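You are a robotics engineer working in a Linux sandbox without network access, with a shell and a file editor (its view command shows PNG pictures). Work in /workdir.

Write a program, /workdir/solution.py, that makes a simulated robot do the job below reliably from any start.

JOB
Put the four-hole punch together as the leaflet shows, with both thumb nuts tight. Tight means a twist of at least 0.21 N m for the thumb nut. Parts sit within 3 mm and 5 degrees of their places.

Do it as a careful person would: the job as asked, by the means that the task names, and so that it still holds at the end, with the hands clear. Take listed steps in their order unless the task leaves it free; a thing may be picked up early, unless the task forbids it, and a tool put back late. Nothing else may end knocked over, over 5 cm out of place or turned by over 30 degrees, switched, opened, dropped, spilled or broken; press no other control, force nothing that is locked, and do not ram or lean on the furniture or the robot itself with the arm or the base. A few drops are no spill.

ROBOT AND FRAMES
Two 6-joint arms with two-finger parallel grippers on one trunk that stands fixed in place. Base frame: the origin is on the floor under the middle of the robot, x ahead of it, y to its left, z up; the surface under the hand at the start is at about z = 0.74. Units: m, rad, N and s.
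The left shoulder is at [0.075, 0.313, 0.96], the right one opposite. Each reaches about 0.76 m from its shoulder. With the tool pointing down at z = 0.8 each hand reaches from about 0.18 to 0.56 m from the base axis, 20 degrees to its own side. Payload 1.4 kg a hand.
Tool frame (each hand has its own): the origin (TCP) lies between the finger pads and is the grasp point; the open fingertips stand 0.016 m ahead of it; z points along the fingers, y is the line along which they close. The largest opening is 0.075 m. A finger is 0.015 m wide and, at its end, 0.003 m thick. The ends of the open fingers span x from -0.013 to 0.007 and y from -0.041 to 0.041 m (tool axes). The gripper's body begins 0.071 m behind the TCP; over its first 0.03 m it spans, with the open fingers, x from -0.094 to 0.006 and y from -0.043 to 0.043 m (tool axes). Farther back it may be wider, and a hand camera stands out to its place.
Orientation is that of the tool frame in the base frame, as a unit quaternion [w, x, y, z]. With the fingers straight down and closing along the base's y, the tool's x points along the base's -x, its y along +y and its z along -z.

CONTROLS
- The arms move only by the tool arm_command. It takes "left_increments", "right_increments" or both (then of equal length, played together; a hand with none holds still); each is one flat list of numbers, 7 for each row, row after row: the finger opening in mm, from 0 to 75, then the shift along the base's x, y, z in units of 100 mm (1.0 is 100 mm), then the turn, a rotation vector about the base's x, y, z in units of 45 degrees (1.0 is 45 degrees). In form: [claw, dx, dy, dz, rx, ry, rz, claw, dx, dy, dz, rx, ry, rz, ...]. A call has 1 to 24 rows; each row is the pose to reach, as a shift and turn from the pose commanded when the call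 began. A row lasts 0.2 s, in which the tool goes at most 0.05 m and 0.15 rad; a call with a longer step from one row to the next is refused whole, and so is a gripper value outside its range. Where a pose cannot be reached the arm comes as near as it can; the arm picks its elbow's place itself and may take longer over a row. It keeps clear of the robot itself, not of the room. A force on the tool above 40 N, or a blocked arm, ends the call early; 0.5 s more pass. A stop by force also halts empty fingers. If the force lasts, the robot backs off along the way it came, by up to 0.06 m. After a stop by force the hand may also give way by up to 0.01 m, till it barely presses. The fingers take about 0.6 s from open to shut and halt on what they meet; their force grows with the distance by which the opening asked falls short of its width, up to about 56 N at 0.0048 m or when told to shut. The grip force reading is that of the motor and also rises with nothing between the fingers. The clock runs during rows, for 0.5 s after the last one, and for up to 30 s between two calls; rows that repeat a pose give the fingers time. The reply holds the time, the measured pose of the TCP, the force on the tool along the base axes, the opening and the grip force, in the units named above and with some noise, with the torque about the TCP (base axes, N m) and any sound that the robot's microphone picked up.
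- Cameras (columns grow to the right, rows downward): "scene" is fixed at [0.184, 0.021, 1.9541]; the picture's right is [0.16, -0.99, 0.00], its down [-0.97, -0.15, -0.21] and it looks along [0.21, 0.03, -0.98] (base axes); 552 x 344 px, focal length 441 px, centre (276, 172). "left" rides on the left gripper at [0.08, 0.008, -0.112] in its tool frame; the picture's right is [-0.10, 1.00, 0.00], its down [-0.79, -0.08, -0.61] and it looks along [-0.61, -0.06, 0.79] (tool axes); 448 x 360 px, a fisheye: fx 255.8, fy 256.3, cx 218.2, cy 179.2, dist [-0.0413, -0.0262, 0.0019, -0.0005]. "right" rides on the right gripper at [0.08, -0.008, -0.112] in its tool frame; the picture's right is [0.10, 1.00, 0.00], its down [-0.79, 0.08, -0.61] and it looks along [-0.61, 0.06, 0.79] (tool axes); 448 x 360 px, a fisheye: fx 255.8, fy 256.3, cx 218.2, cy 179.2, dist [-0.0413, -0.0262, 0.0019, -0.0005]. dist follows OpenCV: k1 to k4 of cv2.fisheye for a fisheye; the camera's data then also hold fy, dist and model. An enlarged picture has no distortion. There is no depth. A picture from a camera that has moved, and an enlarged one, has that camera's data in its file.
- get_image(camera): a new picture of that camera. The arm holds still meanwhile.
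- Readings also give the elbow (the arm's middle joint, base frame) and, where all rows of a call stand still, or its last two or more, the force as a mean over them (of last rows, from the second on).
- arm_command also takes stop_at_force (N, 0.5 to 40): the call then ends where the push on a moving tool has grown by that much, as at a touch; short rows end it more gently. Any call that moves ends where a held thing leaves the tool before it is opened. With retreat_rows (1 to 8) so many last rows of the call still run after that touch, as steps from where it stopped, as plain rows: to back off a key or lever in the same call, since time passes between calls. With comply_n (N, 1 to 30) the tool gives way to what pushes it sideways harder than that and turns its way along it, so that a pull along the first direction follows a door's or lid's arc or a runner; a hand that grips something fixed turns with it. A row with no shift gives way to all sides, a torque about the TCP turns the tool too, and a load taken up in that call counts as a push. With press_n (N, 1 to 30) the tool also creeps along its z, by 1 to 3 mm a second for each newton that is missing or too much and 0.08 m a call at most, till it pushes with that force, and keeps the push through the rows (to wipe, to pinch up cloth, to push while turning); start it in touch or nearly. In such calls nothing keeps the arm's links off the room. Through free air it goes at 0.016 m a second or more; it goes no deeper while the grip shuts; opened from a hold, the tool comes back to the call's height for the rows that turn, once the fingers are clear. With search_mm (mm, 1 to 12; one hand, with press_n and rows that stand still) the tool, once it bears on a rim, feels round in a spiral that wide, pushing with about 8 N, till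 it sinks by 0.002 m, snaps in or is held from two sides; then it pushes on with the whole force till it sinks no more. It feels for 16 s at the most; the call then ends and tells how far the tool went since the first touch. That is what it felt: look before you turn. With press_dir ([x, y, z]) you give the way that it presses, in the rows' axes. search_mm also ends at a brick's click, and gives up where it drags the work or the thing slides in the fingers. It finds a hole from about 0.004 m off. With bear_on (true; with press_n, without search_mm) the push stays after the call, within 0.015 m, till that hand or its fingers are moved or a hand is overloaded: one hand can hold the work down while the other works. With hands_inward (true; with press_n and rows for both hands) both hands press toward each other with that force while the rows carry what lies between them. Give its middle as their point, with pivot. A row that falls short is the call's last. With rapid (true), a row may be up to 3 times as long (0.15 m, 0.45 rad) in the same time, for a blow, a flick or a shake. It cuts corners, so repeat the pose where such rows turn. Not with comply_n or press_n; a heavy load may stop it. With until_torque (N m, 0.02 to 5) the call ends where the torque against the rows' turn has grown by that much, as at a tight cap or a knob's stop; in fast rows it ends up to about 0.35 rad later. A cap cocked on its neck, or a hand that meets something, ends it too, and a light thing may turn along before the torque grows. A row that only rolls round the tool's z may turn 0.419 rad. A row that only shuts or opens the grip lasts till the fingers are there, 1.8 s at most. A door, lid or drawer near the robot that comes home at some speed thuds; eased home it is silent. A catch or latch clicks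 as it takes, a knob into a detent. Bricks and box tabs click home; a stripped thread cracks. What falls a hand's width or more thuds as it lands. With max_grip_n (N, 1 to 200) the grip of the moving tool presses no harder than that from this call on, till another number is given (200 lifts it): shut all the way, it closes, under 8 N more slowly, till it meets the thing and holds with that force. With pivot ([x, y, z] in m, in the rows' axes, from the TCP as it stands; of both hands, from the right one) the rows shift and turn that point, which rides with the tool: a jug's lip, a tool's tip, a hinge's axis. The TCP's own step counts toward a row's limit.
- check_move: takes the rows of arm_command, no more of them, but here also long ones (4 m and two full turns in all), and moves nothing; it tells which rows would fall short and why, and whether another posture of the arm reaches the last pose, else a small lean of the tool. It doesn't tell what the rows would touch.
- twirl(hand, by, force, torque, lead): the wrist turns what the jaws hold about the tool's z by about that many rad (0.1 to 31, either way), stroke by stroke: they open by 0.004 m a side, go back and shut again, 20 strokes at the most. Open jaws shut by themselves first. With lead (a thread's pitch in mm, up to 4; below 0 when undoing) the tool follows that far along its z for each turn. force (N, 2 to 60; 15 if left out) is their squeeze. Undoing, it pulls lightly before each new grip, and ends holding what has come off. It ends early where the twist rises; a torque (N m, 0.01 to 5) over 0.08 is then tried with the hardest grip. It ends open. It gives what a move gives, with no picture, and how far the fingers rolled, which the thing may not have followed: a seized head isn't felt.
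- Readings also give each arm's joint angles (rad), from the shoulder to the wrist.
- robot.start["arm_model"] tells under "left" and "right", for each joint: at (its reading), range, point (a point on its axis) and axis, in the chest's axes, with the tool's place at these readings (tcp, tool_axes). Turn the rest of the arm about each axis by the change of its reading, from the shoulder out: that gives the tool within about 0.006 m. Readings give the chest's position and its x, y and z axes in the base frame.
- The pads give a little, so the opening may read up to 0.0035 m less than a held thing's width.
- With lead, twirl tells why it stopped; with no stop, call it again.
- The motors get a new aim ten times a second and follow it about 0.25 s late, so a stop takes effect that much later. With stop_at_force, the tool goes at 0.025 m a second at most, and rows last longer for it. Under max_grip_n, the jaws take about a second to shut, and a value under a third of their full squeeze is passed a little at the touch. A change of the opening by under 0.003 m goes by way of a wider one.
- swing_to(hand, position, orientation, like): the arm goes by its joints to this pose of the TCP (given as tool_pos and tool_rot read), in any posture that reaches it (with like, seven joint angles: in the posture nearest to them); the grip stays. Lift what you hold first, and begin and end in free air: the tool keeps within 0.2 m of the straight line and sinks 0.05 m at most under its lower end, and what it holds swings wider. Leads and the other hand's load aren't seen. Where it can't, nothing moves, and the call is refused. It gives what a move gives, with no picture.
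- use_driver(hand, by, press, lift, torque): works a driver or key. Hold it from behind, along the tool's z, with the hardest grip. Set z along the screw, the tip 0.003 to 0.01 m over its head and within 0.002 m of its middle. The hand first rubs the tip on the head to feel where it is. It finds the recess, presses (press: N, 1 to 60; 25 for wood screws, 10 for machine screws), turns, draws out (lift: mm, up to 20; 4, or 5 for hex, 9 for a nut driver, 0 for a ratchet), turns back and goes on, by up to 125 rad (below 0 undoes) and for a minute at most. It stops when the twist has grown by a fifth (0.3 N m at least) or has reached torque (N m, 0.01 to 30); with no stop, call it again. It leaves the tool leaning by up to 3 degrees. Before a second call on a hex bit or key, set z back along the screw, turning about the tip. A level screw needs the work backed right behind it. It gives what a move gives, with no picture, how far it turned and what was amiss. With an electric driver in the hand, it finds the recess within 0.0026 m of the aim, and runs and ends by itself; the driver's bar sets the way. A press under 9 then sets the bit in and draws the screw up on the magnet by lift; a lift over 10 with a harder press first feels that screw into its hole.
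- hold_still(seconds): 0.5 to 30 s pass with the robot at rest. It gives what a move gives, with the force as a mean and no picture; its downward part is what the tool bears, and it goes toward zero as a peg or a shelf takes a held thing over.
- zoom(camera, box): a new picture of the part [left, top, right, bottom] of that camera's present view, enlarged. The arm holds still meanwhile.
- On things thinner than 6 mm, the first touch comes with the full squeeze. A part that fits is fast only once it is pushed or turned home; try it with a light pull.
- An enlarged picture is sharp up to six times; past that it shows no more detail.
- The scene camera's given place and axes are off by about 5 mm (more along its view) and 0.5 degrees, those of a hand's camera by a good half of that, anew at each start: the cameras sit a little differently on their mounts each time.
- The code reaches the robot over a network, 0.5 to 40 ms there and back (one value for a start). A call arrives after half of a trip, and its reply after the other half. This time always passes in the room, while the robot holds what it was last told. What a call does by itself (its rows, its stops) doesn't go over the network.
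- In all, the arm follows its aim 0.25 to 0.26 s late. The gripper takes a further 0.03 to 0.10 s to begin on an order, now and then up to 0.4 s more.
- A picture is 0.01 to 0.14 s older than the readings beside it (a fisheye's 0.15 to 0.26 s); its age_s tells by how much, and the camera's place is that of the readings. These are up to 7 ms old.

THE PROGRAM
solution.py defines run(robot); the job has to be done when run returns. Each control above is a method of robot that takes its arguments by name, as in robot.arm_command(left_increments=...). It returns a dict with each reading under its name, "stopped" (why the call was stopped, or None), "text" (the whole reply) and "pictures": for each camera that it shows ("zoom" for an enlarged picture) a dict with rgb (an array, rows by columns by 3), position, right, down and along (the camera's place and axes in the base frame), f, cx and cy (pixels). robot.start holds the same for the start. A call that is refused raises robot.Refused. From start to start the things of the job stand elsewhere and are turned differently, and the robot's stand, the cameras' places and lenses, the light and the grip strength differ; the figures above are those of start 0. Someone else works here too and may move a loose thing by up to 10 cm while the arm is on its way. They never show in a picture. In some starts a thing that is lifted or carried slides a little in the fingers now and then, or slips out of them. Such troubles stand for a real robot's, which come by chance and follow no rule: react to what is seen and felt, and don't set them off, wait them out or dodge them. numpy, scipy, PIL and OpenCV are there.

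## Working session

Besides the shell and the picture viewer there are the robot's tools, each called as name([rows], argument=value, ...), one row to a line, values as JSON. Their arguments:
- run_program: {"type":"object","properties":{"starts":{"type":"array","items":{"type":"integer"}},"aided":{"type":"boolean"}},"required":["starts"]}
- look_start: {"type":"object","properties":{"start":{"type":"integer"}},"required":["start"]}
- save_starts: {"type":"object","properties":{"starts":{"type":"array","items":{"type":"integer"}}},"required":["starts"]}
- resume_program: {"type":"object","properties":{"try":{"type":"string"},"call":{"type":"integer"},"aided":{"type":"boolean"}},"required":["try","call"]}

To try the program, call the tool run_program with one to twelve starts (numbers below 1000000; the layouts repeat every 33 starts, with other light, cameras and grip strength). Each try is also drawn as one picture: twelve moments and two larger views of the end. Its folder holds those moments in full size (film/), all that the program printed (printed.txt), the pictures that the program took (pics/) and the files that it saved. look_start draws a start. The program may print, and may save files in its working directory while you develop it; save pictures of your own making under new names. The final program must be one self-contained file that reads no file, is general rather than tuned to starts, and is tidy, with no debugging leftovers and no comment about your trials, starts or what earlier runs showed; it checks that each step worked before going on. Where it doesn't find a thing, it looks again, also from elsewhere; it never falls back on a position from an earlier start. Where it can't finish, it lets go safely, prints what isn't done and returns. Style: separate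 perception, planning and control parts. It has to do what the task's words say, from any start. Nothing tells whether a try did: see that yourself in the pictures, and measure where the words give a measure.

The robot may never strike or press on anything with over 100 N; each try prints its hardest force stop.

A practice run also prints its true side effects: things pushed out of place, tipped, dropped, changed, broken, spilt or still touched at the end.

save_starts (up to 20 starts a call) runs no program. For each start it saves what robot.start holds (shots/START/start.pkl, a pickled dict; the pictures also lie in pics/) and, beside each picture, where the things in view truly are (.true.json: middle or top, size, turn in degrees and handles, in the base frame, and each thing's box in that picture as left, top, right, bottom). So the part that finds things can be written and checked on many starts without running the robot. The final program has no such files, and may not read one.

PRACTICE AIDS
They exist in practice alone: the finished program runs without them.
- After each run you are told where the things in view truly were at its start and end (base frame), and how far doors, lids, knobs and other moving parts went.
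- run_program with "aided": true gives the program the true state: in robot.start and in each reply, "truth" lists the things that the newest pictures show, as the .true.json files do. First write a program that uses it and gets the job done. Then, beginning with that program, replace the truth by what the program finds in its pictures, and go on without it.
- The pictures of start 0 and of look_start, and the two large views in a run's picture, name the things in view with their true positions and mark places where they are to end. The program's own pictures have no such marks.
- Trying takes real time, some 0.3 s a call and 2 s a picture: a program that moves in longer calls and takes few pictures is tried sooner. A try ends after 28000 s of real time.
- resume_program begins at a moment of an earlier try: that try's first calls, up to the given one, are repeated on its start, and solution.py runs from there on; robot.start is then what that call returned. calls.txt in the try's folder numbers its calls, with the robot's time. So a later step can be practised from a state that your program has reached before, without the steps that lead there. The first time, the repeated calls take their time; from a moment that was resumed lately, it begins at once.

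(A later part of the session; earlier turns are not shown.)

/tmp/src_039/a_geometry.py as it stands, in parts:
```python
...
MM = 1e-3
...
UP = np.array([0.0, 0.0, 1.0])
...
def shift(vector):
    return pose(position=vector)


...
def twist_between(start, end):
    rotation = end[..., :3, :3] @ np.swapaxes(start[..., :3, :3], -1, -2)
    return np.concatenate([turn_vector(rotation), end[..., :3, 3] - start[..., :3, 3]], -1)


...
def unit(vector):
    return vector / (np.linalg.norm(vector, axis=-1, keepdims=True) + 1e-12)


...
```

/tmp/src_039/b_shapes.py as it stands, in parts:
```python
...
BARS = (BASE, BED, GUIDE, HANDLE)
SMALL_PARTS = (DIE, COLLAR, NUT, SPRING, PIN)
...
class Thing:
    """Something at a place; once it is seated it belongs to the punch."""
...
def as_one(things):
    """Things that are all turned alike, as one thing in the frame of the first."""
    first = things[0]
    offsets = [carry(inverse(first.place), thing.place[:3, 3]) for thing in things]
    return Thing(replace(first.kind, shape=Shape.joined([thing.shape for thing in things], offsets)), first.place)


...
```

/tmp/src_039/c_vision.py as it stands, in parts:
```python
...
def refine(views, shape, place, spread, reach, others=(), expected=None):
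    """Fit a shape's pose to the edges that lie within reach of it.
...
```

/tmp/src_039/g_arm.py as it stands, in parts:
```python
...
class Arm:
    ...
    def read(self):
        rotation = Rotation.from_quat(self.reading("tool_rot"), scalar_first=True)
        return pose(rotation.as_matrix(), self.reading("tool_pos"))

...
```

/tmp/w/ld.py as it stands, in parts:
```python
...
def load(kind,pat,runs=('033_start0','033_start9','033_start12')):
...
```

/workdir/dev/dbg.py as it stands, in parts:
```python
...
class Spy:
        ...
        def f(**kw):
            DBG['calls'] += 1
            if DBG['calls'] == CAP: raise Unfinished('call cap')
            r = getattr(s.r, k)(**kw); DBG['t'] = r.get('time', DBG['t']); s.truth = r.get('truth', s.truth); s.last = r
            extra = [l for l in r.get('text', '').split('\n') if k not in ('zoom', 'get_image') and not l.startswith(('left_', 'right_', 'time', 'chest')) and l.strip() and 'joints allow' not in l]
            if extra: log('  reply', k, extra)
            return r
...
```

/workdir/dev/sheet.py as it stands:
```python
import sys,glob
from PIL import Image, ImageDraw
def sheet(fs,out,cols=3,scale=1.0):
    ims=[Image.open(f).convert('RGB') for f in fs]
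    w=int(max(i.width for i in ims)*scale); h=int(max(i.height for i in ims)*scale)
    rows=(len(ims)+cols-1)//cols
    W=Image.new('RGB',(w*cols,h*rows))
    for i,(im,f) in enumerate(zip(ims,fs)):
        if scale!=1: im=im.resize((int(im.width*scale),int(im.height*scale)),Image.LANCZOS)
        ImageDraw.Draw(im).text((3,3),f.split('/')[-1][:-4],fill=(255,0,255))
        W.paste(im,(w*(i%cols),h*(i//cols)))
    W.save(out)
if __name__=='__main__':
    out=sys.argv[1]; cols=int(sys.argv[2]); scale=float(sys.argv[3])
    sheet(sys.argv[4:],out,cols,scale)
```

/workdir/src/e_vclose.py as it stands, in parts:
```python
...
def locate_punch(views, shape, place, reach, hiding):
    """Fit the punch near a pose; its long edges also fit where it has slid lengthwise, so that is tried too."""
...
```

```bash
cd /workdir && for s in 1 7 9 16; do echo "== $s"; awk '/PICK thumb/{p=1} /PICK spring/{p=0} p' runs/039_start$s/log.txt | grep -v "nut stroke\|close \|LAG" | cut -c1-210 | head -60; done | cut -c1-200 | head -190
```

```text
== 1
  579   76  357 PICK thumb nut right [ 358.3 -584.4  752.6] tilt 42 cost 6.9 pitch 15 elbow 1.02 relay
  588   76  361  delta [-7.5 -1.8 -1.5 -1.3 -2.2 -3. ] no truth
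  595   76  364  closed 0.0268 50.2 miss [-1.2 -2.7  1.6  0.9 -0.5 -0. ]
  596   76  366  held [ 2.6  0.  14.7] [  4.2 -59.5  -8.5  -0.9   0.2   1.6] 0.91 no truth
  600   76  368  held [ 2.   0.2 16.1] [ 0.3 -5.  -0.6 -0.5 -0.   0.7] 0.96 no truth
  608   77  373 PICK thumb nut right [ 358.  -304.   746.5] tilt 0 cost 1.0 pitch 0 elbow 1.83 final
  613   78  377  delta [-6.  -1.8 -0.  -8.6  1.1 -1.1] no truth
  620   78  380  closed 0.0267 50.2 miss [ 1.4  0.9  0.2  1.3 -0.   1.7]
  622   78  382  held [-1.3  0.  11.8] [ -3.8 -13.4  -0.2  -2.2   0.2   2. ] 0.87 no truth
  627   78  384  held [-3.4  0.1 13.8] [-3.6 -0.9 -0.2  0.2  0.1 -0.4] 0.86 no truth
  627   78  385  ref 0.85 1070 [ 5.1 -3.7 -1.2  1.4  0.  -1.1] sd [2.5 2.6 1.4 0.1 0.2 0.5]
  633   78  387   nut landed open 26.7 grip 50.1 moment [0.06, 0.04, 0.01] tcp [-0.9 -2.5 27.6] yaw -56.6
  641   78  389   nut turned 18 open 26.7 grip 50.2 moment [-0.05, 0.08, -0.02] tcp [ 2.5  2.5 28. ] yaw 68.2
  642   78  390   nut pulled open 26.7 grip 49.9 moment [0.03, -0.01, 0.04] tcp [ 1.8  1.5 35.2] yaw 67.9
  652   78  394  held [-3.2  0.2 13.4] [-1.2  0.5 -0.1 -0.2 -0.   0.3] 0.84 no truth
  652   78  395  ref 0.85 1036 [11.3  9.2 -1.4 -0.5 -1.3 -0.6] sd [2.6 3.  1.4 0.2 0.2 0.5]
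  658   78  397   nut landed open 26.7 grip 49.9 moment [0.03, 0.01, -0.02] tcp [-1.3 -1.  28.3] yaw -56.6
  663   79  398   nut felt open 26.7 grip 50.0 moment [-0.05, 0.01, 0.0] tcp [ 1.  -0.1 25.9] yaw -56.4
  671   79  400   nut turned 18 open 26.3 grip 49.8 moment [0.0, 0.34, 0.02] tcp [ 0.3  5.  25.1] yaw 68.2
  673   79  401   nut pulled open 26.3 grip 50.2 moment [0.09, -0.5, 0.0] tcp [-1.   5.1 25.8] yaw 68.0
  674   79  402   nut h 4.1
  784   79  447   reply arm_command ['stopped in row 10 (right hand): the torque grew by the amount asked; the commanded pose is now the measured one']
  784   79  447   nut stopped open 25.8 grip 14.3 moment [-0.12, -0.08, -0.14] tcp [-5.2 -0.5 23.4] yaw 179.6
  797   79  458   twists [0.15, 0.26, 0.25, 0.22, 0.29, 0.37, 0.52]
  797   79  458   nut tight open 26.0 grip 49.8 moment [0.02, 0.32, 0.52] tcp [ 1.7  0.5 23. ] yaw -68.9
  797   79  458   nut turns 5.2
  801   79  462  ref 0.76 1674 [ 4.8  4.8  5.4 -0.7  1.4  0. ] sd [1.5 1.7 0.8 0.1 0.1 0.3]
  804   79  463 DESYNC [-6.5  7.4 12.2 -0.8  0.3 -3.2] [-0.1  0.5  1.5  0.7  0.5  1.3] [-0.1  0.5  1.5  0.7  0.5  1.3]
  805   79  465  ref 0.81 1500 [ 1.3 -7.3 -1.9  1.3 -0.3 -1.6] sd [2.  1.5 1.4 0.1 0.2 0.3]
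  805   80  465  seat wide 0.72 -> 0.73 [18.6  3.   0.   0.2 -0.6  0.3] [21.2  9.   0.9  0.1 -0.5  0.3]
  805   80  465  done thumb nut 85 2 0.72 [18.6  3.   0.   0.2 -0.6  0.3] True no truth
  805   80  465 SEATED thumb nut
  805   81  465 PICK thumb nut right [ 523.9 -668.4  749.7] tilt 0 cost 20.7 pitch 38 elbow 1.02 relay
  813   81  469  delta [ 1.4 10.7 -0.   0.4 -4.7 -4. ] no truth
  820   81  472  closed 0.0263 50.5 miss [ 3.4 -0.5 -0.4 -0.4  0.3 -0. ]
  822   81  474  held [ 4.5  0.  14. ] [ -0.8 -17.4   2.4  -3.2   0.3   2.8] 0.94 no truth
  826   82  476  held [ 1.4  0.2 16.8] [-0.3 -0.4  1.  -0.  -0.   0.1] 0.97 no truth
  833   83  481 PICK thumb nut right [ 358.  -304.   746.5] tilt 0 cost 14.6 pitch 0 elbow 1.83 final
  839   83  485  delta [-4.2  1.6 -0.  -5.3  0.5 -1.7] no truth
  847   83  488  closed 0.0263 49.8 miss [ 1.  -1.6  4.3  1.4  1.   0.5]
  848   83  490  held [-1.4  0.  13. ] [ 0.6 -9.6  0.  -1.5  0.2  1.3] 0.86 no truth
  852   83  492  held [-2.9  0.2 14.3] [ 1.2 -5.8  0.1 -0.4  0.1  0.5] 0.90 no truth
  852   83  493  ref 0.85 1828 [18.5  5.6 -0.7 -1.2  1.6  1.5] sd [2.1 1.9 1.1 0.1 0.2 0.3]
  858   83  495   nut landed open 26.3 grip 50.0 moment [0.0, -0.03, -0.01] tcp [-3.6 -2.5 29.2] yaw -150.9
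  861   83  496   nut turned 5 open 26.3 grip 49.8 moment [0.02, 0.07, 0.04] tcp [-4.1  2.8 29.3] yaw 159.1
  862   83  497   nut pulled open 26.3 grip 49.8 moment [0.02, -0.04, 0.0] tcp [-4.5  4.8 39.7] yaw 158.9
  866   83  500  held [-3.3  0.3 14.8] [-0.6  1.6 -0.   0.1 -0.  -0.1] 0.92 no truth
  866   83  501  ref 0.80 1801 [ 4.3  4.5  2.2 -0.1 -1.   0.5] sd [2.  1.8 1.1 0.1 0.2 0.3]
  872   83  503   nut landed open 26.3 grip 49.8 moment [-0.02, -0.04, 0.02] tcp [-1.3 -1.3 28.7] yaw -150.8
  878   84  504   nut felt open 26.3 grip 50.4 moment [0.06, 0.06, 0.02] tcp [-6.9 -7.6 27. ] yaw -150.7
  880   84  505   nut turned 5 open 26.3 grip 50.3 moment [0.08, 0.02, 0.02] tcp [-9.2 -3.1 25.5] yaw 159.1
  887   84  509   nut missed open 0.0 grip 3.0 moment [-0.03, 0.03, 0.03] tcp [-0.4 -0.4 29.2] yaw -151.0
  887   84  509 SETBACK the fingers missed the thumb nut on its stud
  887   84  509  lost at [214.2 -97.3 812.5] from [ 352.7 -303.5  744.8] opening 0.0
  891   85  512 PICK thumb nut right [214.2 -97.3 812.5] tilt 0 cost 14.7 pitch 0 elbow 1.96 final
  904   92  520 blob 0.65 [ 187. -131.   23.] 2 OK thumb nut t0 499 c0.54 e0.73 | thumb nut t12 476 c0.54 e0.73 | thumb nut t40 476 c0.53 e0.60
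  904   92  520  around [-32.6 -37.3 -66.1] tilt 0 no truth
  904   92  520 SETBACK the thumb nut lies differently
  910   92  523 SETBACK no thumb nut is within reach
  939   95  572 blob 0.65 [ 181. -134.    6.] 4 OK thumb nut t180 767 c0.68 e0.63 | thumb nut t0 760 c0.69 e0.64
== 7
 1347  156  787 PICK thumb nut right [ 438.  -449.7  747. ] tilt 0 cost 10.5 pitch 15 elbow 1.49 final
 1353  156  791  delta [ 7.9 17.6 -0.   1.3 -0.2 -0.1] no truth
 1360  156  794  closed 0.0251 59.2 miss [-0.6 -0.1  0.5  1.3  0.   1.7]
 1362  156  796  held [-0.1 -0.  13.2] [  3.8 -21.6  -3.8  -2.4   0.2   2.9] 0.93 no truth
 1369  157  799  held [-2.4  0.2 16.1] [ 2.3 -7.3 -2.2 -0.1  0.   0. ] 0.91 no truth
 1369  157  800  ref 0.62 2553 [0.1 0.8 3.5 1.4 5.8 3.3] sd [2.  2.1 0.8 0.2 0.2 0.4]
 1376  157  802   nut landed open 25.1 grip 59.1 moment [0.02, 0.06, -0.01] tcp [ 4.3 -5.9 27.8] yaw -55.3
 1384  157  804   nut turned 16 open 25.1 grip 58.8 moment [-0.05, -0.08, -0.03] tcp [-0.6  6.1 26.5] yaw 94.6
 1385  157  805   nut pulled open 25.1 grip 58.9 moment [-0.02, 0.03, 0.0] tcp [-1.3  5.2 32.7] yaw 94.7
 1396  157  809  held [-2.4  0.3 16.1] [ 1.6 -4.  -1.5 -0.3 -0.   0.7] 0.91 no truth
 1396  157  810  ref 0.61 2354 [-1.2 -6.7 -0.7  1.2 -1.6  1.5] sd [2.1 2.1 0.8 0.1 0.2 0.4]
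 1402  157  812   nut landed open 25.1 grip 59.2 moment [-0.02, 0.0, -0.02] tcp [ 2.9 -3.3 26.7] yaw -55.3
 1408  157  813   nut felt open 25.1 grip 58.9 moment [0.06, -0.03, 0.03] tcp [-8.7 -3.  21.9] yaw -55.5
 1415  157  815   nut turned 16 open 25.1 grip 59.3 moment [-0.03, -0.06, -0.01] tcp [ 3.4 -1.2 22.9] yaw 93.9
 1417  157  816   nut pulled open 25.1 grip 58.5 moment [0.07, -0.03, 0.02] tcp [ 3.3 -4.6 27.9] yaw 93.6
 1427  157  820  held [-2.7  0.3 16.8] [ 1.5 -1.4 -1.4  0.   0.   0. ] 0.90 no truth
 1427  157  821  ref 0.62 2298 [-0.9 -1.6  1.8 -0.6  0.6  0.1] sd [2.4 2.2 0.8 0.1 0.2 0.5]
 1434  157  823   nut landed open 25.1 grip 58.9 moment [-0.02, 0.06, 0.03] tcp [ 4.9 -6.1 26.2] yaw -60.2
 1440  157  824   nut felt open 25.1 grip 59.4 moment [0.04, 0.01, -0.03] tcp [ 2.5 -5.4 25.5] yaw -60.2
 1447  157  826   nut turned 16 open 25.1 grip 59.6 moment [0.07, 0.11, 0.02] tcp [-2.8  3.4 22.6] yaw 95.1
 1448  157  827   nut pulled open 25.1 grip 59.3 moment [0.12, -0.31, -0.06] tcp [-2.9  2.6 22.6] yaw 95.4
 1450  157  828   nut h 5.1
 1586  158  883   reply arm_command ['stopped in row 10 (right hand): the torque grew by the amount asked; the commanded pose is now the measured one']
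 1586  158  883   nut stopped open 25.8 grip 13.4 moment [-0.03, -0.03, 0.02] tcp [-6.2 -2.3 21.2] yaw -175.1
 1594  158  889   reply arm_command ['stopped in row 2 (right hand): the held thing left the tool; the commanded pose is now the measured one']
 1594  158  889   nut setback the right arm was stopped: stopped in row 2 (right hand): the held thing left the tool; the commanded pose is now the measured one
 1602  158  894   reply arm_command ['stopped in row 3 (right hand): the torque grew by the amount asked; the commanded pose is now the measured one']
 1602  158  894   nut stopped open 26.1 grip 14.8 moment [-0.02, -0.02, 0.02] tcp [-0.9 -5.1 18.7] yaw -89.9
 1614  158  906   twists [0.21, 0.27, 0.24, 0.26, 0.42, 0.36, 0.39, 0.44]
 1614  158  906   nut tight open 26.7 grip 58.6 moment [0.04, -0.12, 0.44] tcp [ 0.3 -7.8 22.3] yaw -75.3
 1614  158  906   nut turns 5.7
 1620  158  910  ref 0.79 1659 [ 1.8 10.7 -5.2 -0.2 -0.4 -3. ] sd [1.8 1.6 0.8 0.1 0.1 0.3]
 1624  158  911 DESYNC [-4.5 10.4 -1.6 -0.4  0.3 -1.2] [0.3 0.5 1.7 0.1 0.1 0.1] [0.3 0.5 1.6 0.2 0.1 0.1]
 1624  158  913  ref 0.60 1237 [ 1.3 -3.2 -4.  -0.2 -0.9 -3.3] sd [1.4 2.2 1.9 0.3 0.1 0.2]
 1624  159  913  seat wide 0.71 -> 0.71 [-20.3 -16.7   0.    0.3  -0.5   0.2] [-20.3 -16.7   0.    0.3  -0.5   0.2]
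 1624  159  913  done thumb nut 125 2 0.71 [-20.3 -16.7   0.    0.3  -0.5   0.2] True no truth
 1624  159  913 SEATED thumb nut
 1624  160  913 PICK thumb nut right [ 423.2 -311.5  751.4] tilt 28 cost 7.8 pitch 17 elbow 1.76 relay
 1630  160  917  delta [-14.5  20.3 -10.7   2.4   0.8  -3.8] no truth
 1638  160  920  closed 0.0258 59.1 miss [ 3.8  1.6  1.3 -0.5  0.7 -4.4]
 1640  160  922  held [ 2.   0.  18.8] [-0.3  5.7  0.5 -2.1  0.3  1.5] 0.93 no truth
 1643  161  924  held [-0.1  0.3 20.3] [ 0.  -3.3 -0.1 -0.2  0.   0.3] 0.87 no truth
 1656  161  930 PICK thumb nut left [288.  -34.  746.5] tilt 0 cost 2.2 pitch 0 elbow 1.35 final
 1664  163  935  delta [ -3.1  -0.1   0.   -3.8 -15.4   1. ] no truth
 1664  163  935 SETBACK the thumb nut lies differently
 1670  163  938 PICK thumb nut left [284.2 -49.4 747.5] tilt 0 cost 2.2 pitch 0 elbow 1.25 final
 1676  164  942  delta [-12.6   3.   -0.   -1.2  -0.7  -0.4] no truth
 1683  164  945  closed 0.0262 58.8 miss [-5.8 -3.5  0.7  1.5 -3.1  1.3]
 1685  164  947  held [-3.   0.  12.3] [ 0.7 -0.3  0.   0.6 -0.2  0.1] 0.90 no truth
 1689  164  948   reply arm_command ['stopped in row 19 (left hand): the held thing left the tool; the commanded pose is now the measured one']
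 1689  164  948 SETBACK the left arm was stopped: stopped in row 19 (left hand): the held thing left the tool; the commanded pose is now the measured one
 1689  164  948  lost at [389.8  64.5 820.5] from [283.1 -50.  747. ] opening 0.0
 1693  164  951 PICK thumb nut left [389.8  64.5 746.5] tilt 0 cost 2.2 pitch 0 elbow 1.47 final
 1695  164  952 DESYNC [ 1.7  9.8 -6.4 -1.  -1.  -2.1] [-0.5  0.6  1.3  0.9  0.   1.1] [-0.6  0.6  1.3  0.9  0.   1. ]
 1702  166  960 blob 0.67 [376.  25.  43.] 2 OK thumb nut t0 737 c0.72 e0.73 | thumb nut t180 682 c0.80 e0.68
 1702  166  960  around [ -7.3 -46.3   4.9] tilt 0 no truth
 1702  166  960 SETBACK the thumb nut lies differently
 1706  166  963 PICK thumb nut left [382.5  18.3 751.4] tilt 0 cost 2.2 pitch 0 elbow 1.31 final
 1713  166  967  delta [-3.   0.7 -0.   8.8 -0.9 -5.5] no truth
 1720  166  970  closed 0.0264 58.8 miss [-2.2  0.3  1.8  0.2  0.1  1.3]
== 9
  545   85  336 PICK thumb nut right [ 361.3 -447.9  750.1] tilt 0 cost 1.1 pitch 0 elbow 1.60 final
  552   86  340  delta [ -67.5 -620.8   -1.3    5.5   -1.6   -2.2] no truth
  552   86  340 SETBACK the thumb nut lies differently
  558   89  343 PICK thumb nut right [ 363.1 -449.1  746.7] tilt 36 cost 11.9 pitch 51 elbow 2.50 final
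  565   89  347  delta [10.6 27.7  5.5  1.   0.2  2.1] no truth
  572   90  350  closed 0.0253 54.0 miss [-3.9  1.1 -3.2  2.  -0.7  0.6]
  574   90  352  held [-0.2 -0.  15.7] [  2.3 -25.9  -2.3  -2.5   0.4   1.9] 0.87 no truth
  579   90  354  held [-2.5  0.4 17.6] [ 1.3 -9.1 -1.2 -0.4 -0.   0.6] 0.91 no truth
  579   90  355  ref 0.67 2637 [-0.9  0.8  7.1  0.9  2.1  1.5] sd [1.7 2.2 0.9 0.2 0.2 0.3]
  585   90  357   nut landed open 25.3 grip 54.3 moment [0.03, 0.09, 0.01] tcp [ 3.4 -6.2 28.9] yaw -52.3
  593   90  359   nut turned 17 open 25.3 grip 54.0 moment [-0.02, -0.02, 0.0] tcp [ 1.6  7.2 29. ] yaw 82.9
  594   90  360   nut pulled open 25.3 grip 54.1 moment [-0.01, 0.01, 0.04] tcp [ 0.9  6.8 36.2] yaw 82.9
  604   90  364  held [-2.8  0.4 18.2] [ 0.7 -7.4 -0.7 -0.1  0.   0.1] 0.90 no truth
  604   90  365  ref 0.67 2545 [-1.7  0.4 -1.6 -0.4 -0.9  0.1] sd [1.8 2.2 0.9 0.2 0.2 0.3]
  610   90  367   nut landed open 25.5 grip 53.9 moment [0.0, 0.02, 0.0] tcp [ 1.5 -4.8 29.2] yaw -52.4
  615   90  368   nut felt open 25.2 grip 53.5 moment [0.04, -0.08, 0.02] tcp [ 9.8  2.2 26.6] yaw -51.2
  623   90  370   nut turned 17 open 25.2 grip 54.1 moment [0.03, -0.05, 0.01] tcp [-8.6 11.6 25.5] yaw 83.8
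  624   90  371   nut pulled open 25.2 grip 54.1 moment [0.02, -0.04, 0.0] tcp [-8.9 13.2 33.7] yaw 84.4
  634   90  375  held [-2.9  0.4 18.3] [-0.3  2.1  0.2  0.1 -0.  -0.2] 0.90 no truth
  634   90  376  ref 0.48 2460 [  0.5 -25.2  -4.    3.3  -2.    7.8] sd [2.  2.  0.9 0.2 0.2 0.4]
  640   90  378   nut landed open 25.2 grip 54.0 moment [-0.02, 0.05, -0.01] tcp [ 1.8 -7.9 22.1] yaw -52.6
  646   90  379   nut felt open 25.2 grip 54.4 moment [0.0, 0.02, 0.02] tcp [-0.1 -7.6 22.2] yaw -52.6
  653   91  381   nut turned 17 open 25.2 grip 54.1 moment [0.0, 0.0, 0.03] tcp [-2.   6.4 23.2] yaw 83.1
  655   91  382   nut pulled open 25.2 grip 53.8 moment [-0.03, -0.02, 0.02] tcp [-2.1  8.  27.8] yaw 83.3
  664   91  386  held [-2.8  0.4 18.1] [-0.7  0.9  0.6  0.1  0.  -0.1] 0.88 no truth
  664   91  387  ref 0.49 2482 [ 0.3 -4.9 -3.4  0.8 -1.8  0.6] sd [2.  2.  1.  0.2 0.2 0.4]
  670   91  389   nut landed open 25.2 grip 53.8 moment [0.01, 0.03, 0.0] tcp [ 4.  -8.1 24.7] yaw -52.5
  676   91  390   nut felt open 25.2 grip 53.8 moment [-0.03, 0.01, 0.01] tcp [-1.9 -8.5 21.2] yaw -52.8
  683   91  392   nut turned 17 open 25.2 grip 53.8 moment [0.0, -0.03, -0.01] tcp [ 0.4  5.2 23. ] yaw 83.1
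  684   91  393   nut pulled open 25.2 grip 54.4 moment [0.02, -0.02, 0.0] tcp [ 0.2  7.  28.5] yaw 83.4
  694   91  397  held [-2.7  0.4 18.1] [-0.6 -1.3  0.5  0.  -0.   0.1] 0.87 no truth
  694   91  398  ref 0.49 2408 [ 0.   1.1  0.7 -1.   0.5 -0.5] sd [2.  2.  1.  0.2 0.2 0.4]
  700   91  400   nut landed open 25.2 grip 53.6 moment [-0.02, -0.01, 0.02] tcp [-1.7 -4.1 22.4] yaw -52.5
  705   91  401   nut felt open 25.2 grip 53.8 moment [0.03, -0.05, 0.01] tcp [-16.   -7.8  15.1] yaw -53.7
  713   91  403   nut turned 17 open 25.2 grip 54.2 moment [0.0, -0.03, 0.0] tcp [-4.7  9.  22.8] yaw 83.3
  714   91  404   nut pulled open 25.2 grip 54.0 moment [0.0, 0.0, -0.01] tcp [-4.7 10.3 28.4] yaw 83.8
  724   91  407 SETBACK the thumb nut doesn't take on its thread
  725   91  409  held [-2.7  0.3 18.2] [-1.2 -0.2  1.1  0.   0.  -0. ] 0.93 no truth
  729   92  411  held [-2.6  0.4 18.2] [-1.7  3.9  1.6  0.   0.   0. ] 0.91 no truth
  767   93  465 spot base 0.67 [478. -44.] -90
  767   94  465 punch fits ['0.51', '0.51', '0.34'] [ 0.   0.  -4.8  0.8  0.4 -0. ]
  767   97  465 PICK thumb nut right [350.   -0.  746.5] tilt 0 cost 1.2 pitch 0 elbow 1.32 final
  778   97  469  delta [-1.1  2.7 -0.  -4.5 -3.2  0.7] no truth
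  785   97  472  closed 0.0267 53.8 miss [-0.2  4.7  2.  -0.3  0.4  0.4]
  787   97  474  held [-0.5  0.  13.1] [-0.4 -5.9 -0.  -0.5  0.2  0.8] 0.86 no truth
  790   97  476  held [-1.   0.2 13.9] [ 0.2 -7.   0.  -0.4  0.1  0.5] 0.86 no truth
  790   97  477  ref 0.58 1956 [-9.8 -6.   9.   2.5 -1.   3.3] sd [2.6 2.2 1.1 0.2 0.1 0.4]
  796   97  479   nut landed open 26.7 grip 53.9 moment [0.01, -0.05, 0.03] tcp [-2.3 -2.3 25.2] yaw -45.7
  804   97  481   nut turned 18 open 26.7 grip 54.3 moment [-0.07, -0.11, 0.06] tcp [-3.   1.5 22.3] yaw 75.1
  805   97  482   nut pulled open 26.7 grip 54.5 moment [-0.01, -0.38, 0.01] tcp [-4.  2. 23.] yaw 75.6
  807   97  483   nut h 4.6
  919   98  528   reply arm_command ['stopped in row 10 (right hand): the torque grew by the amount asked; the commanded pose is now the measured one']
  919   98  528   nut stopped open 25.4 grip 13.9 moment [-0.11, 0.0, -0.02] tcp [-0.   0.  18.6] yaw -172.3
  934   98  541   twists [0.22, 0.24, 0.16, 0.16, 0.28, 0.28, 0.34, 0.37, 0.45]
  934   98  541   nut tight open 25.8 grip 53.7 moment [0.04, 0.07, 0.45] tcp [-1.1  1.1 19.3] yaw -62.0
  934   98  541   nut turns 5.3
  938   98  545  ref 0.63 1768 [ 4.4  7.4 -0.2 -0.6  0.6 -1.1] sd [1.7 1.5 0.9 0.1 0.1 0.3]
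  942   98  546 DESYNC [-13.3  10.1  16.   -0.9  -0.5  -1.9] [ 0.2  0.2  2.  -0.   0.1  0.1] [ 0.2  0.2  2.  -0.   0.1  0.1]
  943   98  548  ref 0.63 1199 [ -1.   -1.9 -13.    0.3  -0.6  -3. ] sd [1.5 2.4 2.1 0.4 0.1 0.2]
  943   98  548  done thumb nut 95 2 0.76 [-18.9  -8.6   0.    0.1  -0.4   0. ] True no truth
== 16
  851  165  591 PICK thumb nut right [ 380.1 -417.7  746.1] tilt 0 cost 1.4 pitch 0 elbow 1.69 final
  858  165  595  delta [ 0.3  1.9 -0.  -0.6 -2.4 -1.4] no truth
  866  165  598  closed 0.0267 55.1 miss [ 0.4 -5.7 -0.4  1.8 -1.2 -0.2]
  868  165  600  held [-1.7  0.  13.7] [-0.8 -5.3 -0.   0.1  0.3  0.7] 0.91 no truth
  875  165  603  held [-1.5  0.3 14.3] [ 0.6 -2.9  0.   0.2 -0.1 -0.5] 0.81 no truth
  875  165  604  ref 0.71 2052 [12.8  6.3  5.4 -0.2  1.5 -1.5] sd [1.9 2.8 0.7 0.2 0.1 0.5]
```

```bash
cd /workdir && ls runs/039_start9/dbg | sed -n 1,400p | grep jpg | sed -n 74,92p | tr '\n' ' '; python3 dev/sheet.py /tmp/w/a.png 3 1.0 runs/039_start9/dbg/0077_ref.jpg runs/039_start9/dbg/0079_ref.jpg runs/039_start9/dbg/0081_ref.jpg runs/039_start9/dbg/0083_ref.jpg runs/039_start9/dbg/0085_ref.jpg runs/039_start9/dbg/0080_held.jpg
```

```text
0074_pre.jpg 0075_held.jpg 0076_held.jpg 0077_ref.jpg 0078_held.jpg 0079_ref.jpg 0080_held.jpg 0081_ref.jpg 0082_held.jpg 0083_ref.jpg 0084_held.jpg 0085_ref.jpg 0086_held.jpg 0087_held.jpg 0089_pre.jpg 0090_held.jpg 0091_held.jpg 0092_ref.jpg 0093_ref.jpg 
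```

View /tmp/w/a.png

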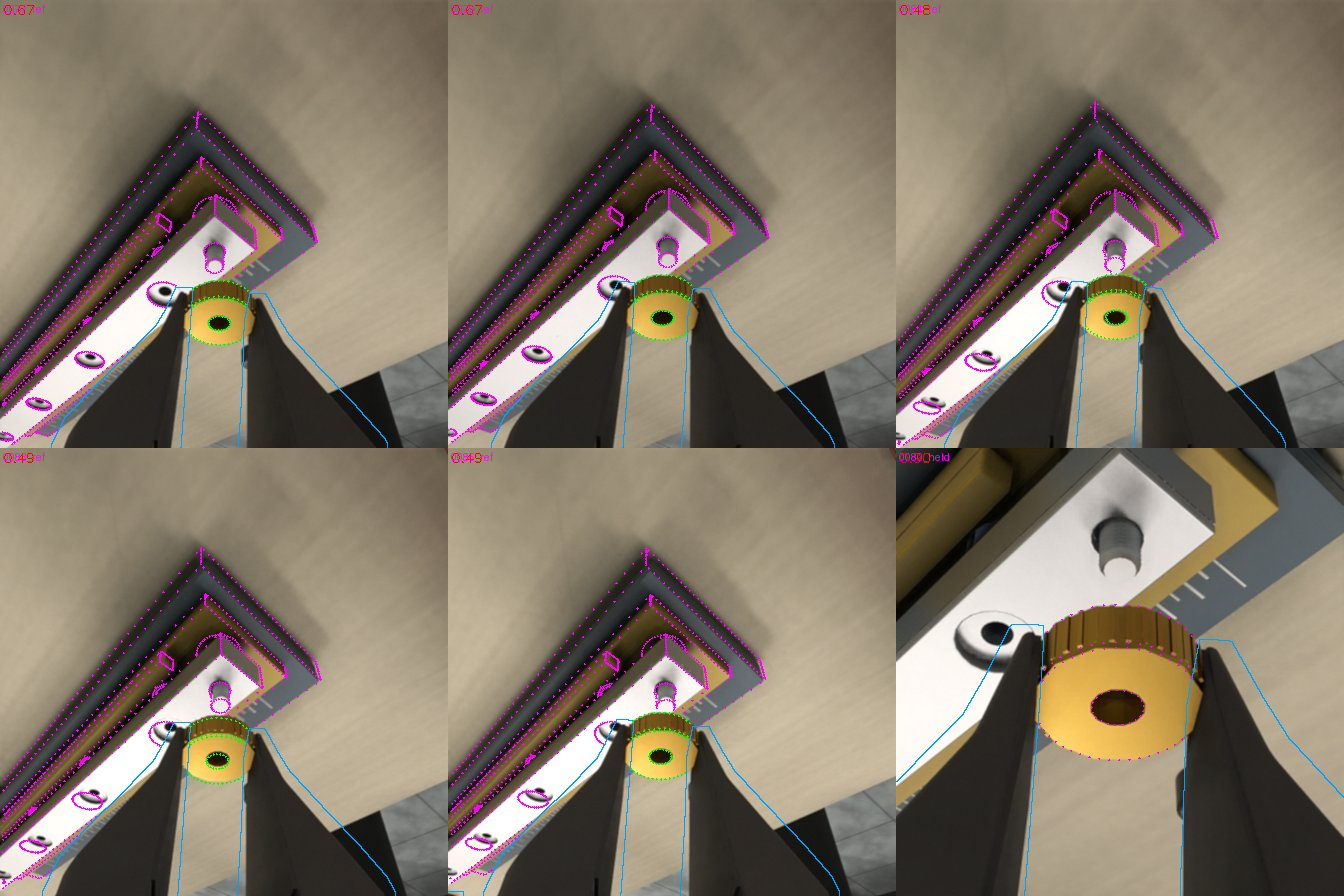

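```bash
cd /workdir && sed -n 150,326p src/c_vision.py; cat /tmp/w/ld.py; cat /tmp/w/slide.py
```

```text
    def faint(self):
        """The strength of an edge that just stands out from the grain."""
        return max(0.008, 2.5 * float(np.median(self._gradient[0][::4, ::4])))

    def edge_maps(self, scale):
        """For each direction, a map (shrunk by the scale) of how near such an edge lies."""
        if scale not in self._edge_maps:
            strength, cosine, sine = self._gradient
            clear = strength ** 2 / (strength ** 2 + (2 * self.faint) ** 2)
            maps = []
            for angle in np.arange(self.DIRECTIONS) * 2 * np.pi / self.DIRECTIONS:
                agree = np.maximum(cosine * float(np.cos(angle)) + sine * float(np.sin(angle)), 0)
                pooled = cv2.dilate(clear * agree ** 3, np.ones((scale, scale), np.uint8),
                                    anchor=(0, 0))[::scale, ::scale]
                maps.append(cv2.GaussianBlur(pooled, (3, 3), 0.7))
            self._edge_maps[scale] = np.array(maps)
        return self._edge_maps[scale]

    def nearest_edges(self, pixels, normals, reach):
        """The offset along each normal to the most likely edge, and that edge's strength."""
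        steps = np.arange(-np.ceil(reach) - 2, np.ceil(reach) + 3)
        lines = (pixels[:, None] + normals[:, None] * steps[:, None]).astype(np.float32)
        profile = cv2.remap(self.smooth, lines[..., 0], lines[..., 1], cv2.INTER_LINEAR,
                            borderMode=cv2.BORDER_REPLICATE)
        slope = np.sqrt(np.square(profile[:, 2:] - profile[:, :-2]).sum(2)) / 2
        before, here, after = slope[:, :-2], slope[:, 1:-1], slope[:, 2:]
        merit = np.sqrt(here) * np.exp(-0.5 * (steps[2:-2] / reach) ** 2) * (here >= before) * (here >= after)
        index = np.arange(len(pixels)), merit.argmax(1)
        before, here, after = before[index], here[index], after[index]
        offsets = steps[2:-2][index[1]] + 0.5 * (before - after) / np.minimum(before - 2 * here + after, -1e-9)
        _, cosine, sine = self._gradient
        found = pixels + normals * offsets[:, None]
        agree = (self.at(cosine, found) * (normals[:, 0] ** 2 - normals[:, 1] ** 2)
                 + self.at(sine, found) * 2 * normals[:, 0] * normals[:, 1])
        return offsets, here * (merit[index] > 0) * (agree > 0.5)


@dataclass
class Trace:
    """The points of a shape's edges that one view can show."""

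    view: View
    points: np.ndarray
    pixels: np.ndarray
    normals: np.ndarray
    lengths: np.ndarray

    @classmethod
    def of(cls, view, shape, place, others=()):
        points, steps = shape.edges(carry(inverse(place), view.eye))
        points, steps = carry(place, points), steps @ place[:3, :3].T
        keep = view.shows(view.project(points)) & (view.local(points)[:, 2] > 0.02)
        points, steps = points[keep], steps[keep]
        for other in others:
            if len(points) and view.takes_in(other):
                keep = ~other.hides(points, view.eye)
                points, steps = points[keep], steps[keep]
        along = view.project(points + steps / 2) - view.project(points - steps / 2)
        return cls(view, points, view.project(points), unit(along)[:, ::-1] * [-1, 1],
                   np.linalg.norm(along, axis=1))

    def thinned(self, most):
        step = 1 + len(self.points) // most
        return Trace(self.view, self.points[::step], self.pixels[::step], self.normals[::step],
                     self.lengths[::step] * step)

    def support(self, pixels, tolerance):
        """The length of edge that the picture bears out, for each of many places of the points."""
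        scale = int(np.clip(np.ceil(tolerance / self.view.pixel_size(self.points.mean(0))), 2, 12))
        maps = self.view.edge_maps(scale)
        angles = np.arctan2(self.normals[:, 1], self.normals[:, 0])
        bins = np.round(angles / np.pi * len(maps)).astype(int) % len(maps)
        cells = np.clip((pixels + 0.5) / scale, 0, np.array(maps.shape[:0:-1]) - 1).astype(int)
        return maps[bins, cells[..., 1], cells[..., 0]] @ self.lengths

    def gradient(self):
        """How far each point moves along its normal, in pixels, for a shift in space."""
        local = self.view.local(self.points)
        slope = (self.normals * local[:, :2]).sum(1) / local[:, 2]
        return (np.c_[self.normals, -slope] * self.view.focal / local[:, 2:]) @ self.view.camera[:3, :3].T


@dataclass
class Fit:
    """A pose found from edges, how well they fix it, and the share of them that was there."""

    place: np.ndarray
    information: np.ndarray
    share: float
    length: float


def edge_scores(views, shape, place, twists, step, others=()):
    """How well the pictures' edges agree with the shape at each of many nearby poses."""
    total, weight = np.zeros(len(twists)), 1e-9
    moves = twisted(place, twists) @ inverse(place)
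    for view in views:
        trace = Trace.of(view, shape, place, others).thinned(250)
        if len(trace.points):
            points = trace.points @ moves[:, :3, :3].transpose(0, 2, 1) + moves[:, None, :3, 3]
            total += trace.support(view.project(points), step)
            weight += trace.lengths.sum()
    return total / weight


def refine(views, shape, place, spread, reach, others=(), expected=None):
    """Fit a shape's pose to the edges that lie within reach of it.

    The spread holds the standard deviations, in turn and shift, of the pose around the expected one,
    or else is the inverse of their covariance.
    """
    expected = place if expected is None else expected
    prior = spread if np.ndim(spread) == 2 else np.diag(1 / np.square(spread))
    fit = Fit(place, np.zeros((6, 6)), 0.0, 0.0)
    for part in (1, 0.6, 0.35, 0.2, 0):
        rows = []
        for view in views:
            trace = Trace.of(view, shape, fit.place, others)
            if len(trace.points):
                size = view.pixel_size(trace.points.mean(0))
                span = max(2.0, 0.3 * MM / size, part * reach / size)
                offsets, strengths = view.nearest_edges(trace.pixels, trace.normals, span)
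                gradient = trace.gradient()
                trust = np.clip(strengths / view.faint - 0.7, 0, 2) / 2
                rows.append(np.c_[np.cross(trace.points - fit.place[:3, 3], gradient), gradient, offsets,
                                  trust, trace.lengths, np.full(len(trust), span), np.full(len(trust), size)])
        if not rows:
            break
        rows = np.vstack(rows)
        jacobian, (offsets, trust, lengths, spans, sizes) = rows[:, :6], rows[:, 6:].T
        worth = trust * lengths / np.maximum(8, 3 * MM / sizes) / np.maximum(1, 0.15 * MM / sizes) ** 2
        pull = prior @ twist_between(fit.place, expected)
        twist = np.zeros(6)
        for softness in (1.0, 0.5, 0.3, 0.25, 0.25):
            errors = offsets - jacobian @ twist
            weights = worth / (1 + (errors / np.maximum(0.7, softness * spans)) ** 2)
            information = jacobian.T @ (jacobian * weights[:, None])
            twist = np.linalg.solve(information + prior, jacobian.T @ (weights * offsets) + pull)
        found = (trust > 0.15) & (np.abs(errors) < np.maximum(1.2, 0.35 * MM / sizes))
        fit = Fit(twisted(fit.place, twist), information, lengths @ found / lengths.sum(), lengths @ sizes)
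    return fit


def locate(views, shape, place, spread, reach, others=(), swing=0.0, level=True):
    """Find a shape that lies within reach of a pose, turned about z by no more than the swing."""
    while reach > 2.5 * MM:
        step = reach / 5
        shifts = np.arange(-5, 6) * step
        count = int(np.ceil(swing * 0.12 / step))
        twists = grid([0], [0], np.linspace(-swing, swing, 2 * count + 1), shifts, shifts, [0] if level else shifts)
        scores = edge_scores(views, shape, place, twists, step, others)
        scores *= 1 - 0.03 * np.sum(twists[:, 3:] ** 2, 1) / reach ** 2
        place = twisted(place, twists[scores.argmax()])
        reach, swing = 1.1 * step, swing / max(count, 1)
    return refine(views, shape, place, spread, max(reach, 2 * MM), others)


def locate_coil(views, place, spread, shifts, others=()):
    """Find a spring by its wire at one of some shifts from a pose; it may be spun any way."""
    coil, twists, starts = Coil(), np.c_[0 * shifts, shifts], []
    for spun in place @ pose(about(2, np.arange(8) * np.pi / 4)):
        scores = edge_scores(views, coil, spun, twists, 0.5 * MM, others)
        starts.append((scores.max(), twisted(spun, twists[scores.argmax()])))
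    starts.sort(key=lambda start: -start[0])
    return max((refine(views, coil, start, spread, MM, others) for _, start in starts[:4]), key=lambda fit: fit.share)


def table_colour(views):
    """The colour of the table: the commonest light one over its middle."""
    spots = grid(np.linspace(0.28, 0.66, 40), np.linspace(-0.55, 0.55, 100), [TABLE])
    colours = []
    for view in views:
        pixels = view.project(spots)
        colours.append(view.at(view.rgb, pixels[view.shows(pixels)]).astype(float))
    colours = np.vstack(colours)
    brightness = colours.sum(1)
    return np.median(colours[brightness >= np.percentile(brightness, 50)], 0)
import sys; sys.path.insert(0,'/workdir/dev'); import lib, close, glob
from sol import *
import sol
def load(kind,pat,runs=('033_start0','033_start9','033_start12')):
    out=[]
    for run in runs:
        scene=close.load(run); M={a.side=='left':a.model for a in scene.arms}
        for f in sorted(glob.glob('runs/%s/dbg/%s*.pkl'%(run,pat))):
            D=pickle.load(open(f,'rb'))
            if kind is None or D.get('kind')==kind:
                if 'shots' in D: D['shots']=[Shot(M[bool(l)],p,o,pics) for l,p,o,pics in D['shots']]
                D['file']=f; D['scene']=scene; D['n']=int(f[-8:-4]); D['run']=run[4:]; out.append(D)
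    return out
def sheet(ims,cols=4,size=400):
    ims=[cv2.resize(i,(size,size)) for i in ims]; ims+=[0*ims[0]]*(-len(ims)%cols)
    cv2.imwrite('/tmp/w/s.png',np.vstack([np.hstack(ims[i:i+cols]) for i in range(0,len(ims),cols)])[:,:,::-1])
def draw(v,shape,place,text='',others=()):
    im=v.rgb.copy()
    for u in Trace.of(v,shape,place,others).pixels: cv2.circle(im,(int(u[0]),int(u[1])),1,(255,0,255),-1)
    cv2.putText(im,text,(3,16),0,.55,(255,0,0),1); return im
exec(open('/tmp/w/ld.py').read())
import time
K={k.name:k for k in BARS+SMALL_PARTS}
rng=np.random.default_rng(0)
res=[]
for run in sys.argv[1:]:
  for D in load(None,'ref',[run])[::2]:
    parts=[Thing(K[n],p) for n,p in D['punch']]
    punch=as_one(parts); hiding=[Thing(K[n],p) for n,p in D['hiding']]
    views=D['shots'][0].views()
    spread=[0.005,0.005,0.0105,0.007,0.007,0.003]
    f0=locate(views,punch.shape,D['place'],spread,0.007,hiding)
    f1=locate_punch(views,punch.shape,D['place'],0.007,hiding)
    d=rng.choice([-1,1])*rng.uniform(10,25)*MM
    p=f1.place@shift([d,0,0])
    g0=locate(views,punch.shape,p,spread,0.007,hiding); g1=locate_punch(views,punch.shape,p,0.007,hiding)
    al=lambda a,b:(inverse(a.place)@b.place)[0,3]*1e3
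    res.append((abs(al(f1,g0))<2,abs(al(f1,g1))<2))
    if abs(al(f0,f1))>1 or abs(al(f1,g1))>2: print(run,D['n'],D['kind'],len(hiding),'plain %.2f new %.2f moved %.1f | perturbed %.0f: old %.2f err %.1f new %.2f err %.1f'%(f0.share,f1.share,al(f0,f1),d*1e3,g0.share,al(f1,g0),g1.share,al(f1,g1)))
print(len(res),np.mean(res,0))
```

```bash
cd /workdir && cat > /tmp/w/ray.py <<'EOF'
exec(open('/tmp/w/ld.py').read())
import time
K={k.name:k for k in BARS+SMALL_PARTS}
res=[]
for run in sys.argv[1:]:
  for D in load(None,'ref',[run]):
    if not D['hiding']: continue
    parts=[Thing(K[n],p) for n,p in D['punch']]
    punch=as_one(parts); hiding=[Thing(K[n],p) for n,p in D['hiding']]
    views=D['shots'][0].views()
    spread=[0.005,0.005,0.0105,0.007,0.007,0.003]
    t0=time.time()
    f0=locate_punch(views,punch.shape,D['place'],0.007,hiding)
    t1=time.time()
    ray=unit(hiding[0].middle-0.02*UP-views[0].eye)
    fs=[refine(views,punch.shape,shift(d*MM*ray)@f0.place,spread,2*MM,hiding) for d in (-8,-4,0,4,8)]
    t2=time.time()
    b=max(fs,key=lambda f:f.share)
    res.append((f0.share,b.share,t1-t0,t2-t1))
    if b.share>f0.share+0.03: print(run,D['n'],D['kind'],'%.2f'%f0.share,['%.2f'%f.share for f in fs],(twist_between(f0.place,b.place)*1e3).round(1))
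res=np.array(res); print(len(res),res.mean(0).round(3).tolist())
EOF
(OMP_NUM_THREADS=1 python3 /tmp/w/ray.py 039_start9 039_start7 039_start1 039_start3 > /tmp/w/r1.txt 2>&1 &) ; OMP_NUM_THREADS=1 python3 /tmp/w/ray.py 039_start16 039_start18 039_start6 039_start10 > /tmp/w/r2.txt 2>&1; sleep 5; cat /tmp/w/r1.txt /tmp/w/r2.txt
```

```text
039_start9 44 paper bed 0.86 ['0.49', '0.89', '0.86', '0.89', '0.89'] [-1.7  0.9  1.2 -0.1 -0.8 -0.3]
039_start9 45 paper bed 0.67 ['0.71', '0.72', '0.73', '0.79', '0.87'] [ 0.5 -2.7 -0.2 10.3 -0.1 -9.7]
039_start9 81 thumb nut 0.48 ['0.58', '0.49', '0.50', '0.48', '0.68'] [-0.3 14.6  6.1 -5.1  3.1 -7.6]
039_start9 83 thumb nut 0.49 ['0.59', '0.50', '0.50', '0.49', '0.66'] [-0.  17.4  7.1 -5.8  3.3 -8.2]
039_start9 85 thumb nut 0.49 ['0.55', '0.49', '0.49', '0.49', '0.65'] [-3.6 17.5  8.5 -5.8  3.  -8.1]
039_start9 92 thumb nut 0.58 ['0.58', '0.58', '0.58', '0.58', '0.63'] [ 7.4 10.  -3.7 -1.2  2.6 -2.4]
039_start9 131 spring 0.76 ['0.44', '0.79', '0.77', '0.71', '0.34'] [-3.7 -1.  -1.5 -0.1  1.3  0.2]
039_start9 147 pin 0.63 ['0.48', '0.61', '0.67', '0.69', '0.69'] [ 4.9  3.6 -1.1 -0.3  0.4 -0.7]
039_start7 113 guide bar 0.78 ['0.83', '0.82', '0.82', '0.82', '0.81'] [ -0.5 -10.2  -1.8   0.1   0.1   0.5]
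039_start7 120 thumb nut 0.61 ['0.53', '0.61', '0.61', '0.61', '0.66'] [-6.6 12.3 -2.6 -1.9  1.4 -5.1]
039_start7 137 thumb nut 0.85 ['0.87', '0.87', '0.88', '0.89', '0.88'] [-0.9  2.8  0.1 -0.1 -0.1  0.1]
039_start1 82 thumb nut 0.85 ['0.79', '0.88', '0.88', '0.88', '0.88'] [ 5.9  7.6  2.4 -0.4 -0.1  1.3]
039_start3 46 paper bed 0.82 ['0.84', '0.83', '0.84', '0.83', '0.88'] [-3.4 -2.9 -2.1  5.2 -6.6 -4.9]
039_start3 79 thumb nut 0.57 ['0.67', '0.66', '0.65', '0.55', '0.67'] [ 0.2 17.1  3.7 -4.5  2.1 -7.6]
039_start3 149 pin 0.58 ['0.54', '0.52', '0.59', '0.70', '0.63'] [ 10.3 -10.1   2.6   2.2   2.2  -3.6]
116 [0.83, 0.844, 0.109, 0.173]
039_start16 112 thumb nut 0.68 ['0.69', '0.57', '0.71', '0.72', '0.72'] [ 2.9  6.3  1.7 -0.2  0.3 -0.7]
039_start18 32 paper bed 0.78 ['0.81', '0.80', '0.78', '0.82', '0.37'] [-4.6 -0.4 -3.7  0.9 -1.  -0.9]
039_start18 40 paper bed 0.79 ['0.86', '0.87', '0.86', '0.84', '0.82'] [-3.  -6.6 -3.   0.4  0.1  0. ]
039_start18 57 collar 0.66 ['0.69', '0.69', '0.65', '0.65', '0.76'] [ 0.3  3.8 -1.2  0.   0.8 -0.6]
039_start18 75 thumb nut 0.61 ['0.65', '0.65', '0.66', '0.67', '0.68'] [ 2.9  6.  -0.6 -0.3  0.2 -0.4]
039_start18 77 thumb nut 0.56 ['0.57', '0.58', '0.55', '0.59', '0.59'] [ 4.6  8.1 -3.3 -0.6  0.4 -1.7]
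039_start18 79 thumb nut 0.51 ['0.58', '0.58', '0.59', '0.57', '0.59'] [ 4.9  9.4 -3.2 -0.7  2.9 -2. ]
039_start6 19 die 0.66 ['0.66', '0.66', '0.66', '0.62', '0.74'] [-12.1 -23.1  -4.8   2.3  -2.6  -3.5]
039_start6 51 paper bed 0.57 ['0.62', '0.57', '0.58', '0.58', '0.53'] [-4.   7.3 -6.6 -2.6 -0.5  2. ]
039_start6 53 paper bed 0.65 ['0.70', '0.67', '0.66', '0.66', '0.64'] [ 4.1  2.2  5.  -1.1 -2.2  0.7]
039_start6 64 paper bed 0.59 ['0.63', '0.61', '0.60', '0.60', '0.49'] [-2.9  7.  -3.9 -2.1 -0.6  1.7]
039_start6 66 paper bed 0.65 ['0.69', '0.66', '0.66', '0.66', '0.64'] [ 4.   2.7  4.5 -1.3 -2.2  0.8]
039_start6 102 guide bar 0.74 ['0.65', '0.65', '0.72', '0.75', '0.92'] [ 2.8 -0.2 -0.6  0.3 11.6 -6.4]
039_start6 105 guide bar 0.42 ['0.55', '0.55', '0.40', '0.40', '0.50'] [ -1.1   5.4  -2.8 -13.1 -17.2  17.5]
039_start6 120 guide bar 0.56 ['0.62', '0.63', '0.63', '0.59', '0.67'] [-4.3 -4.9 -3.2  4.2 -7.7 -4.3]
039_start6 173 pin 0.65 ['0.65', '0.52', '0.66', '0.69', '0.70'] [26.3 -0.1  3.   0.3  2.6  2. ]
039_start6 208 handle bar 0.65 ['0.63', '0.64', '0.65', '0.68', '0.68'] [-0.4 -2.8  1.   0.2 -0.1 -0.1]
039_start10 5 die 0.78 ['0.65', '0.93', '0.94', '0.94', '0.93'] [ -0.7 -10.9  -0.4   0.2   0.   -0.2]
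039_start10 33 paper bed 0.68 ['0.40', '0.71', '0.69', '0.77', '0.55'] [ 2.1 -1.4  3.1 -0.8 -0.3  1.5]
039_start10 43 paper bed 0.82 ['0.85', '0.85', '0.85', '0.83', '0.83'] [-3.2 -9.  -2.5  0.4  0.   0.2]
134 [0.78, 0.794, 0.112, 0.193]
```

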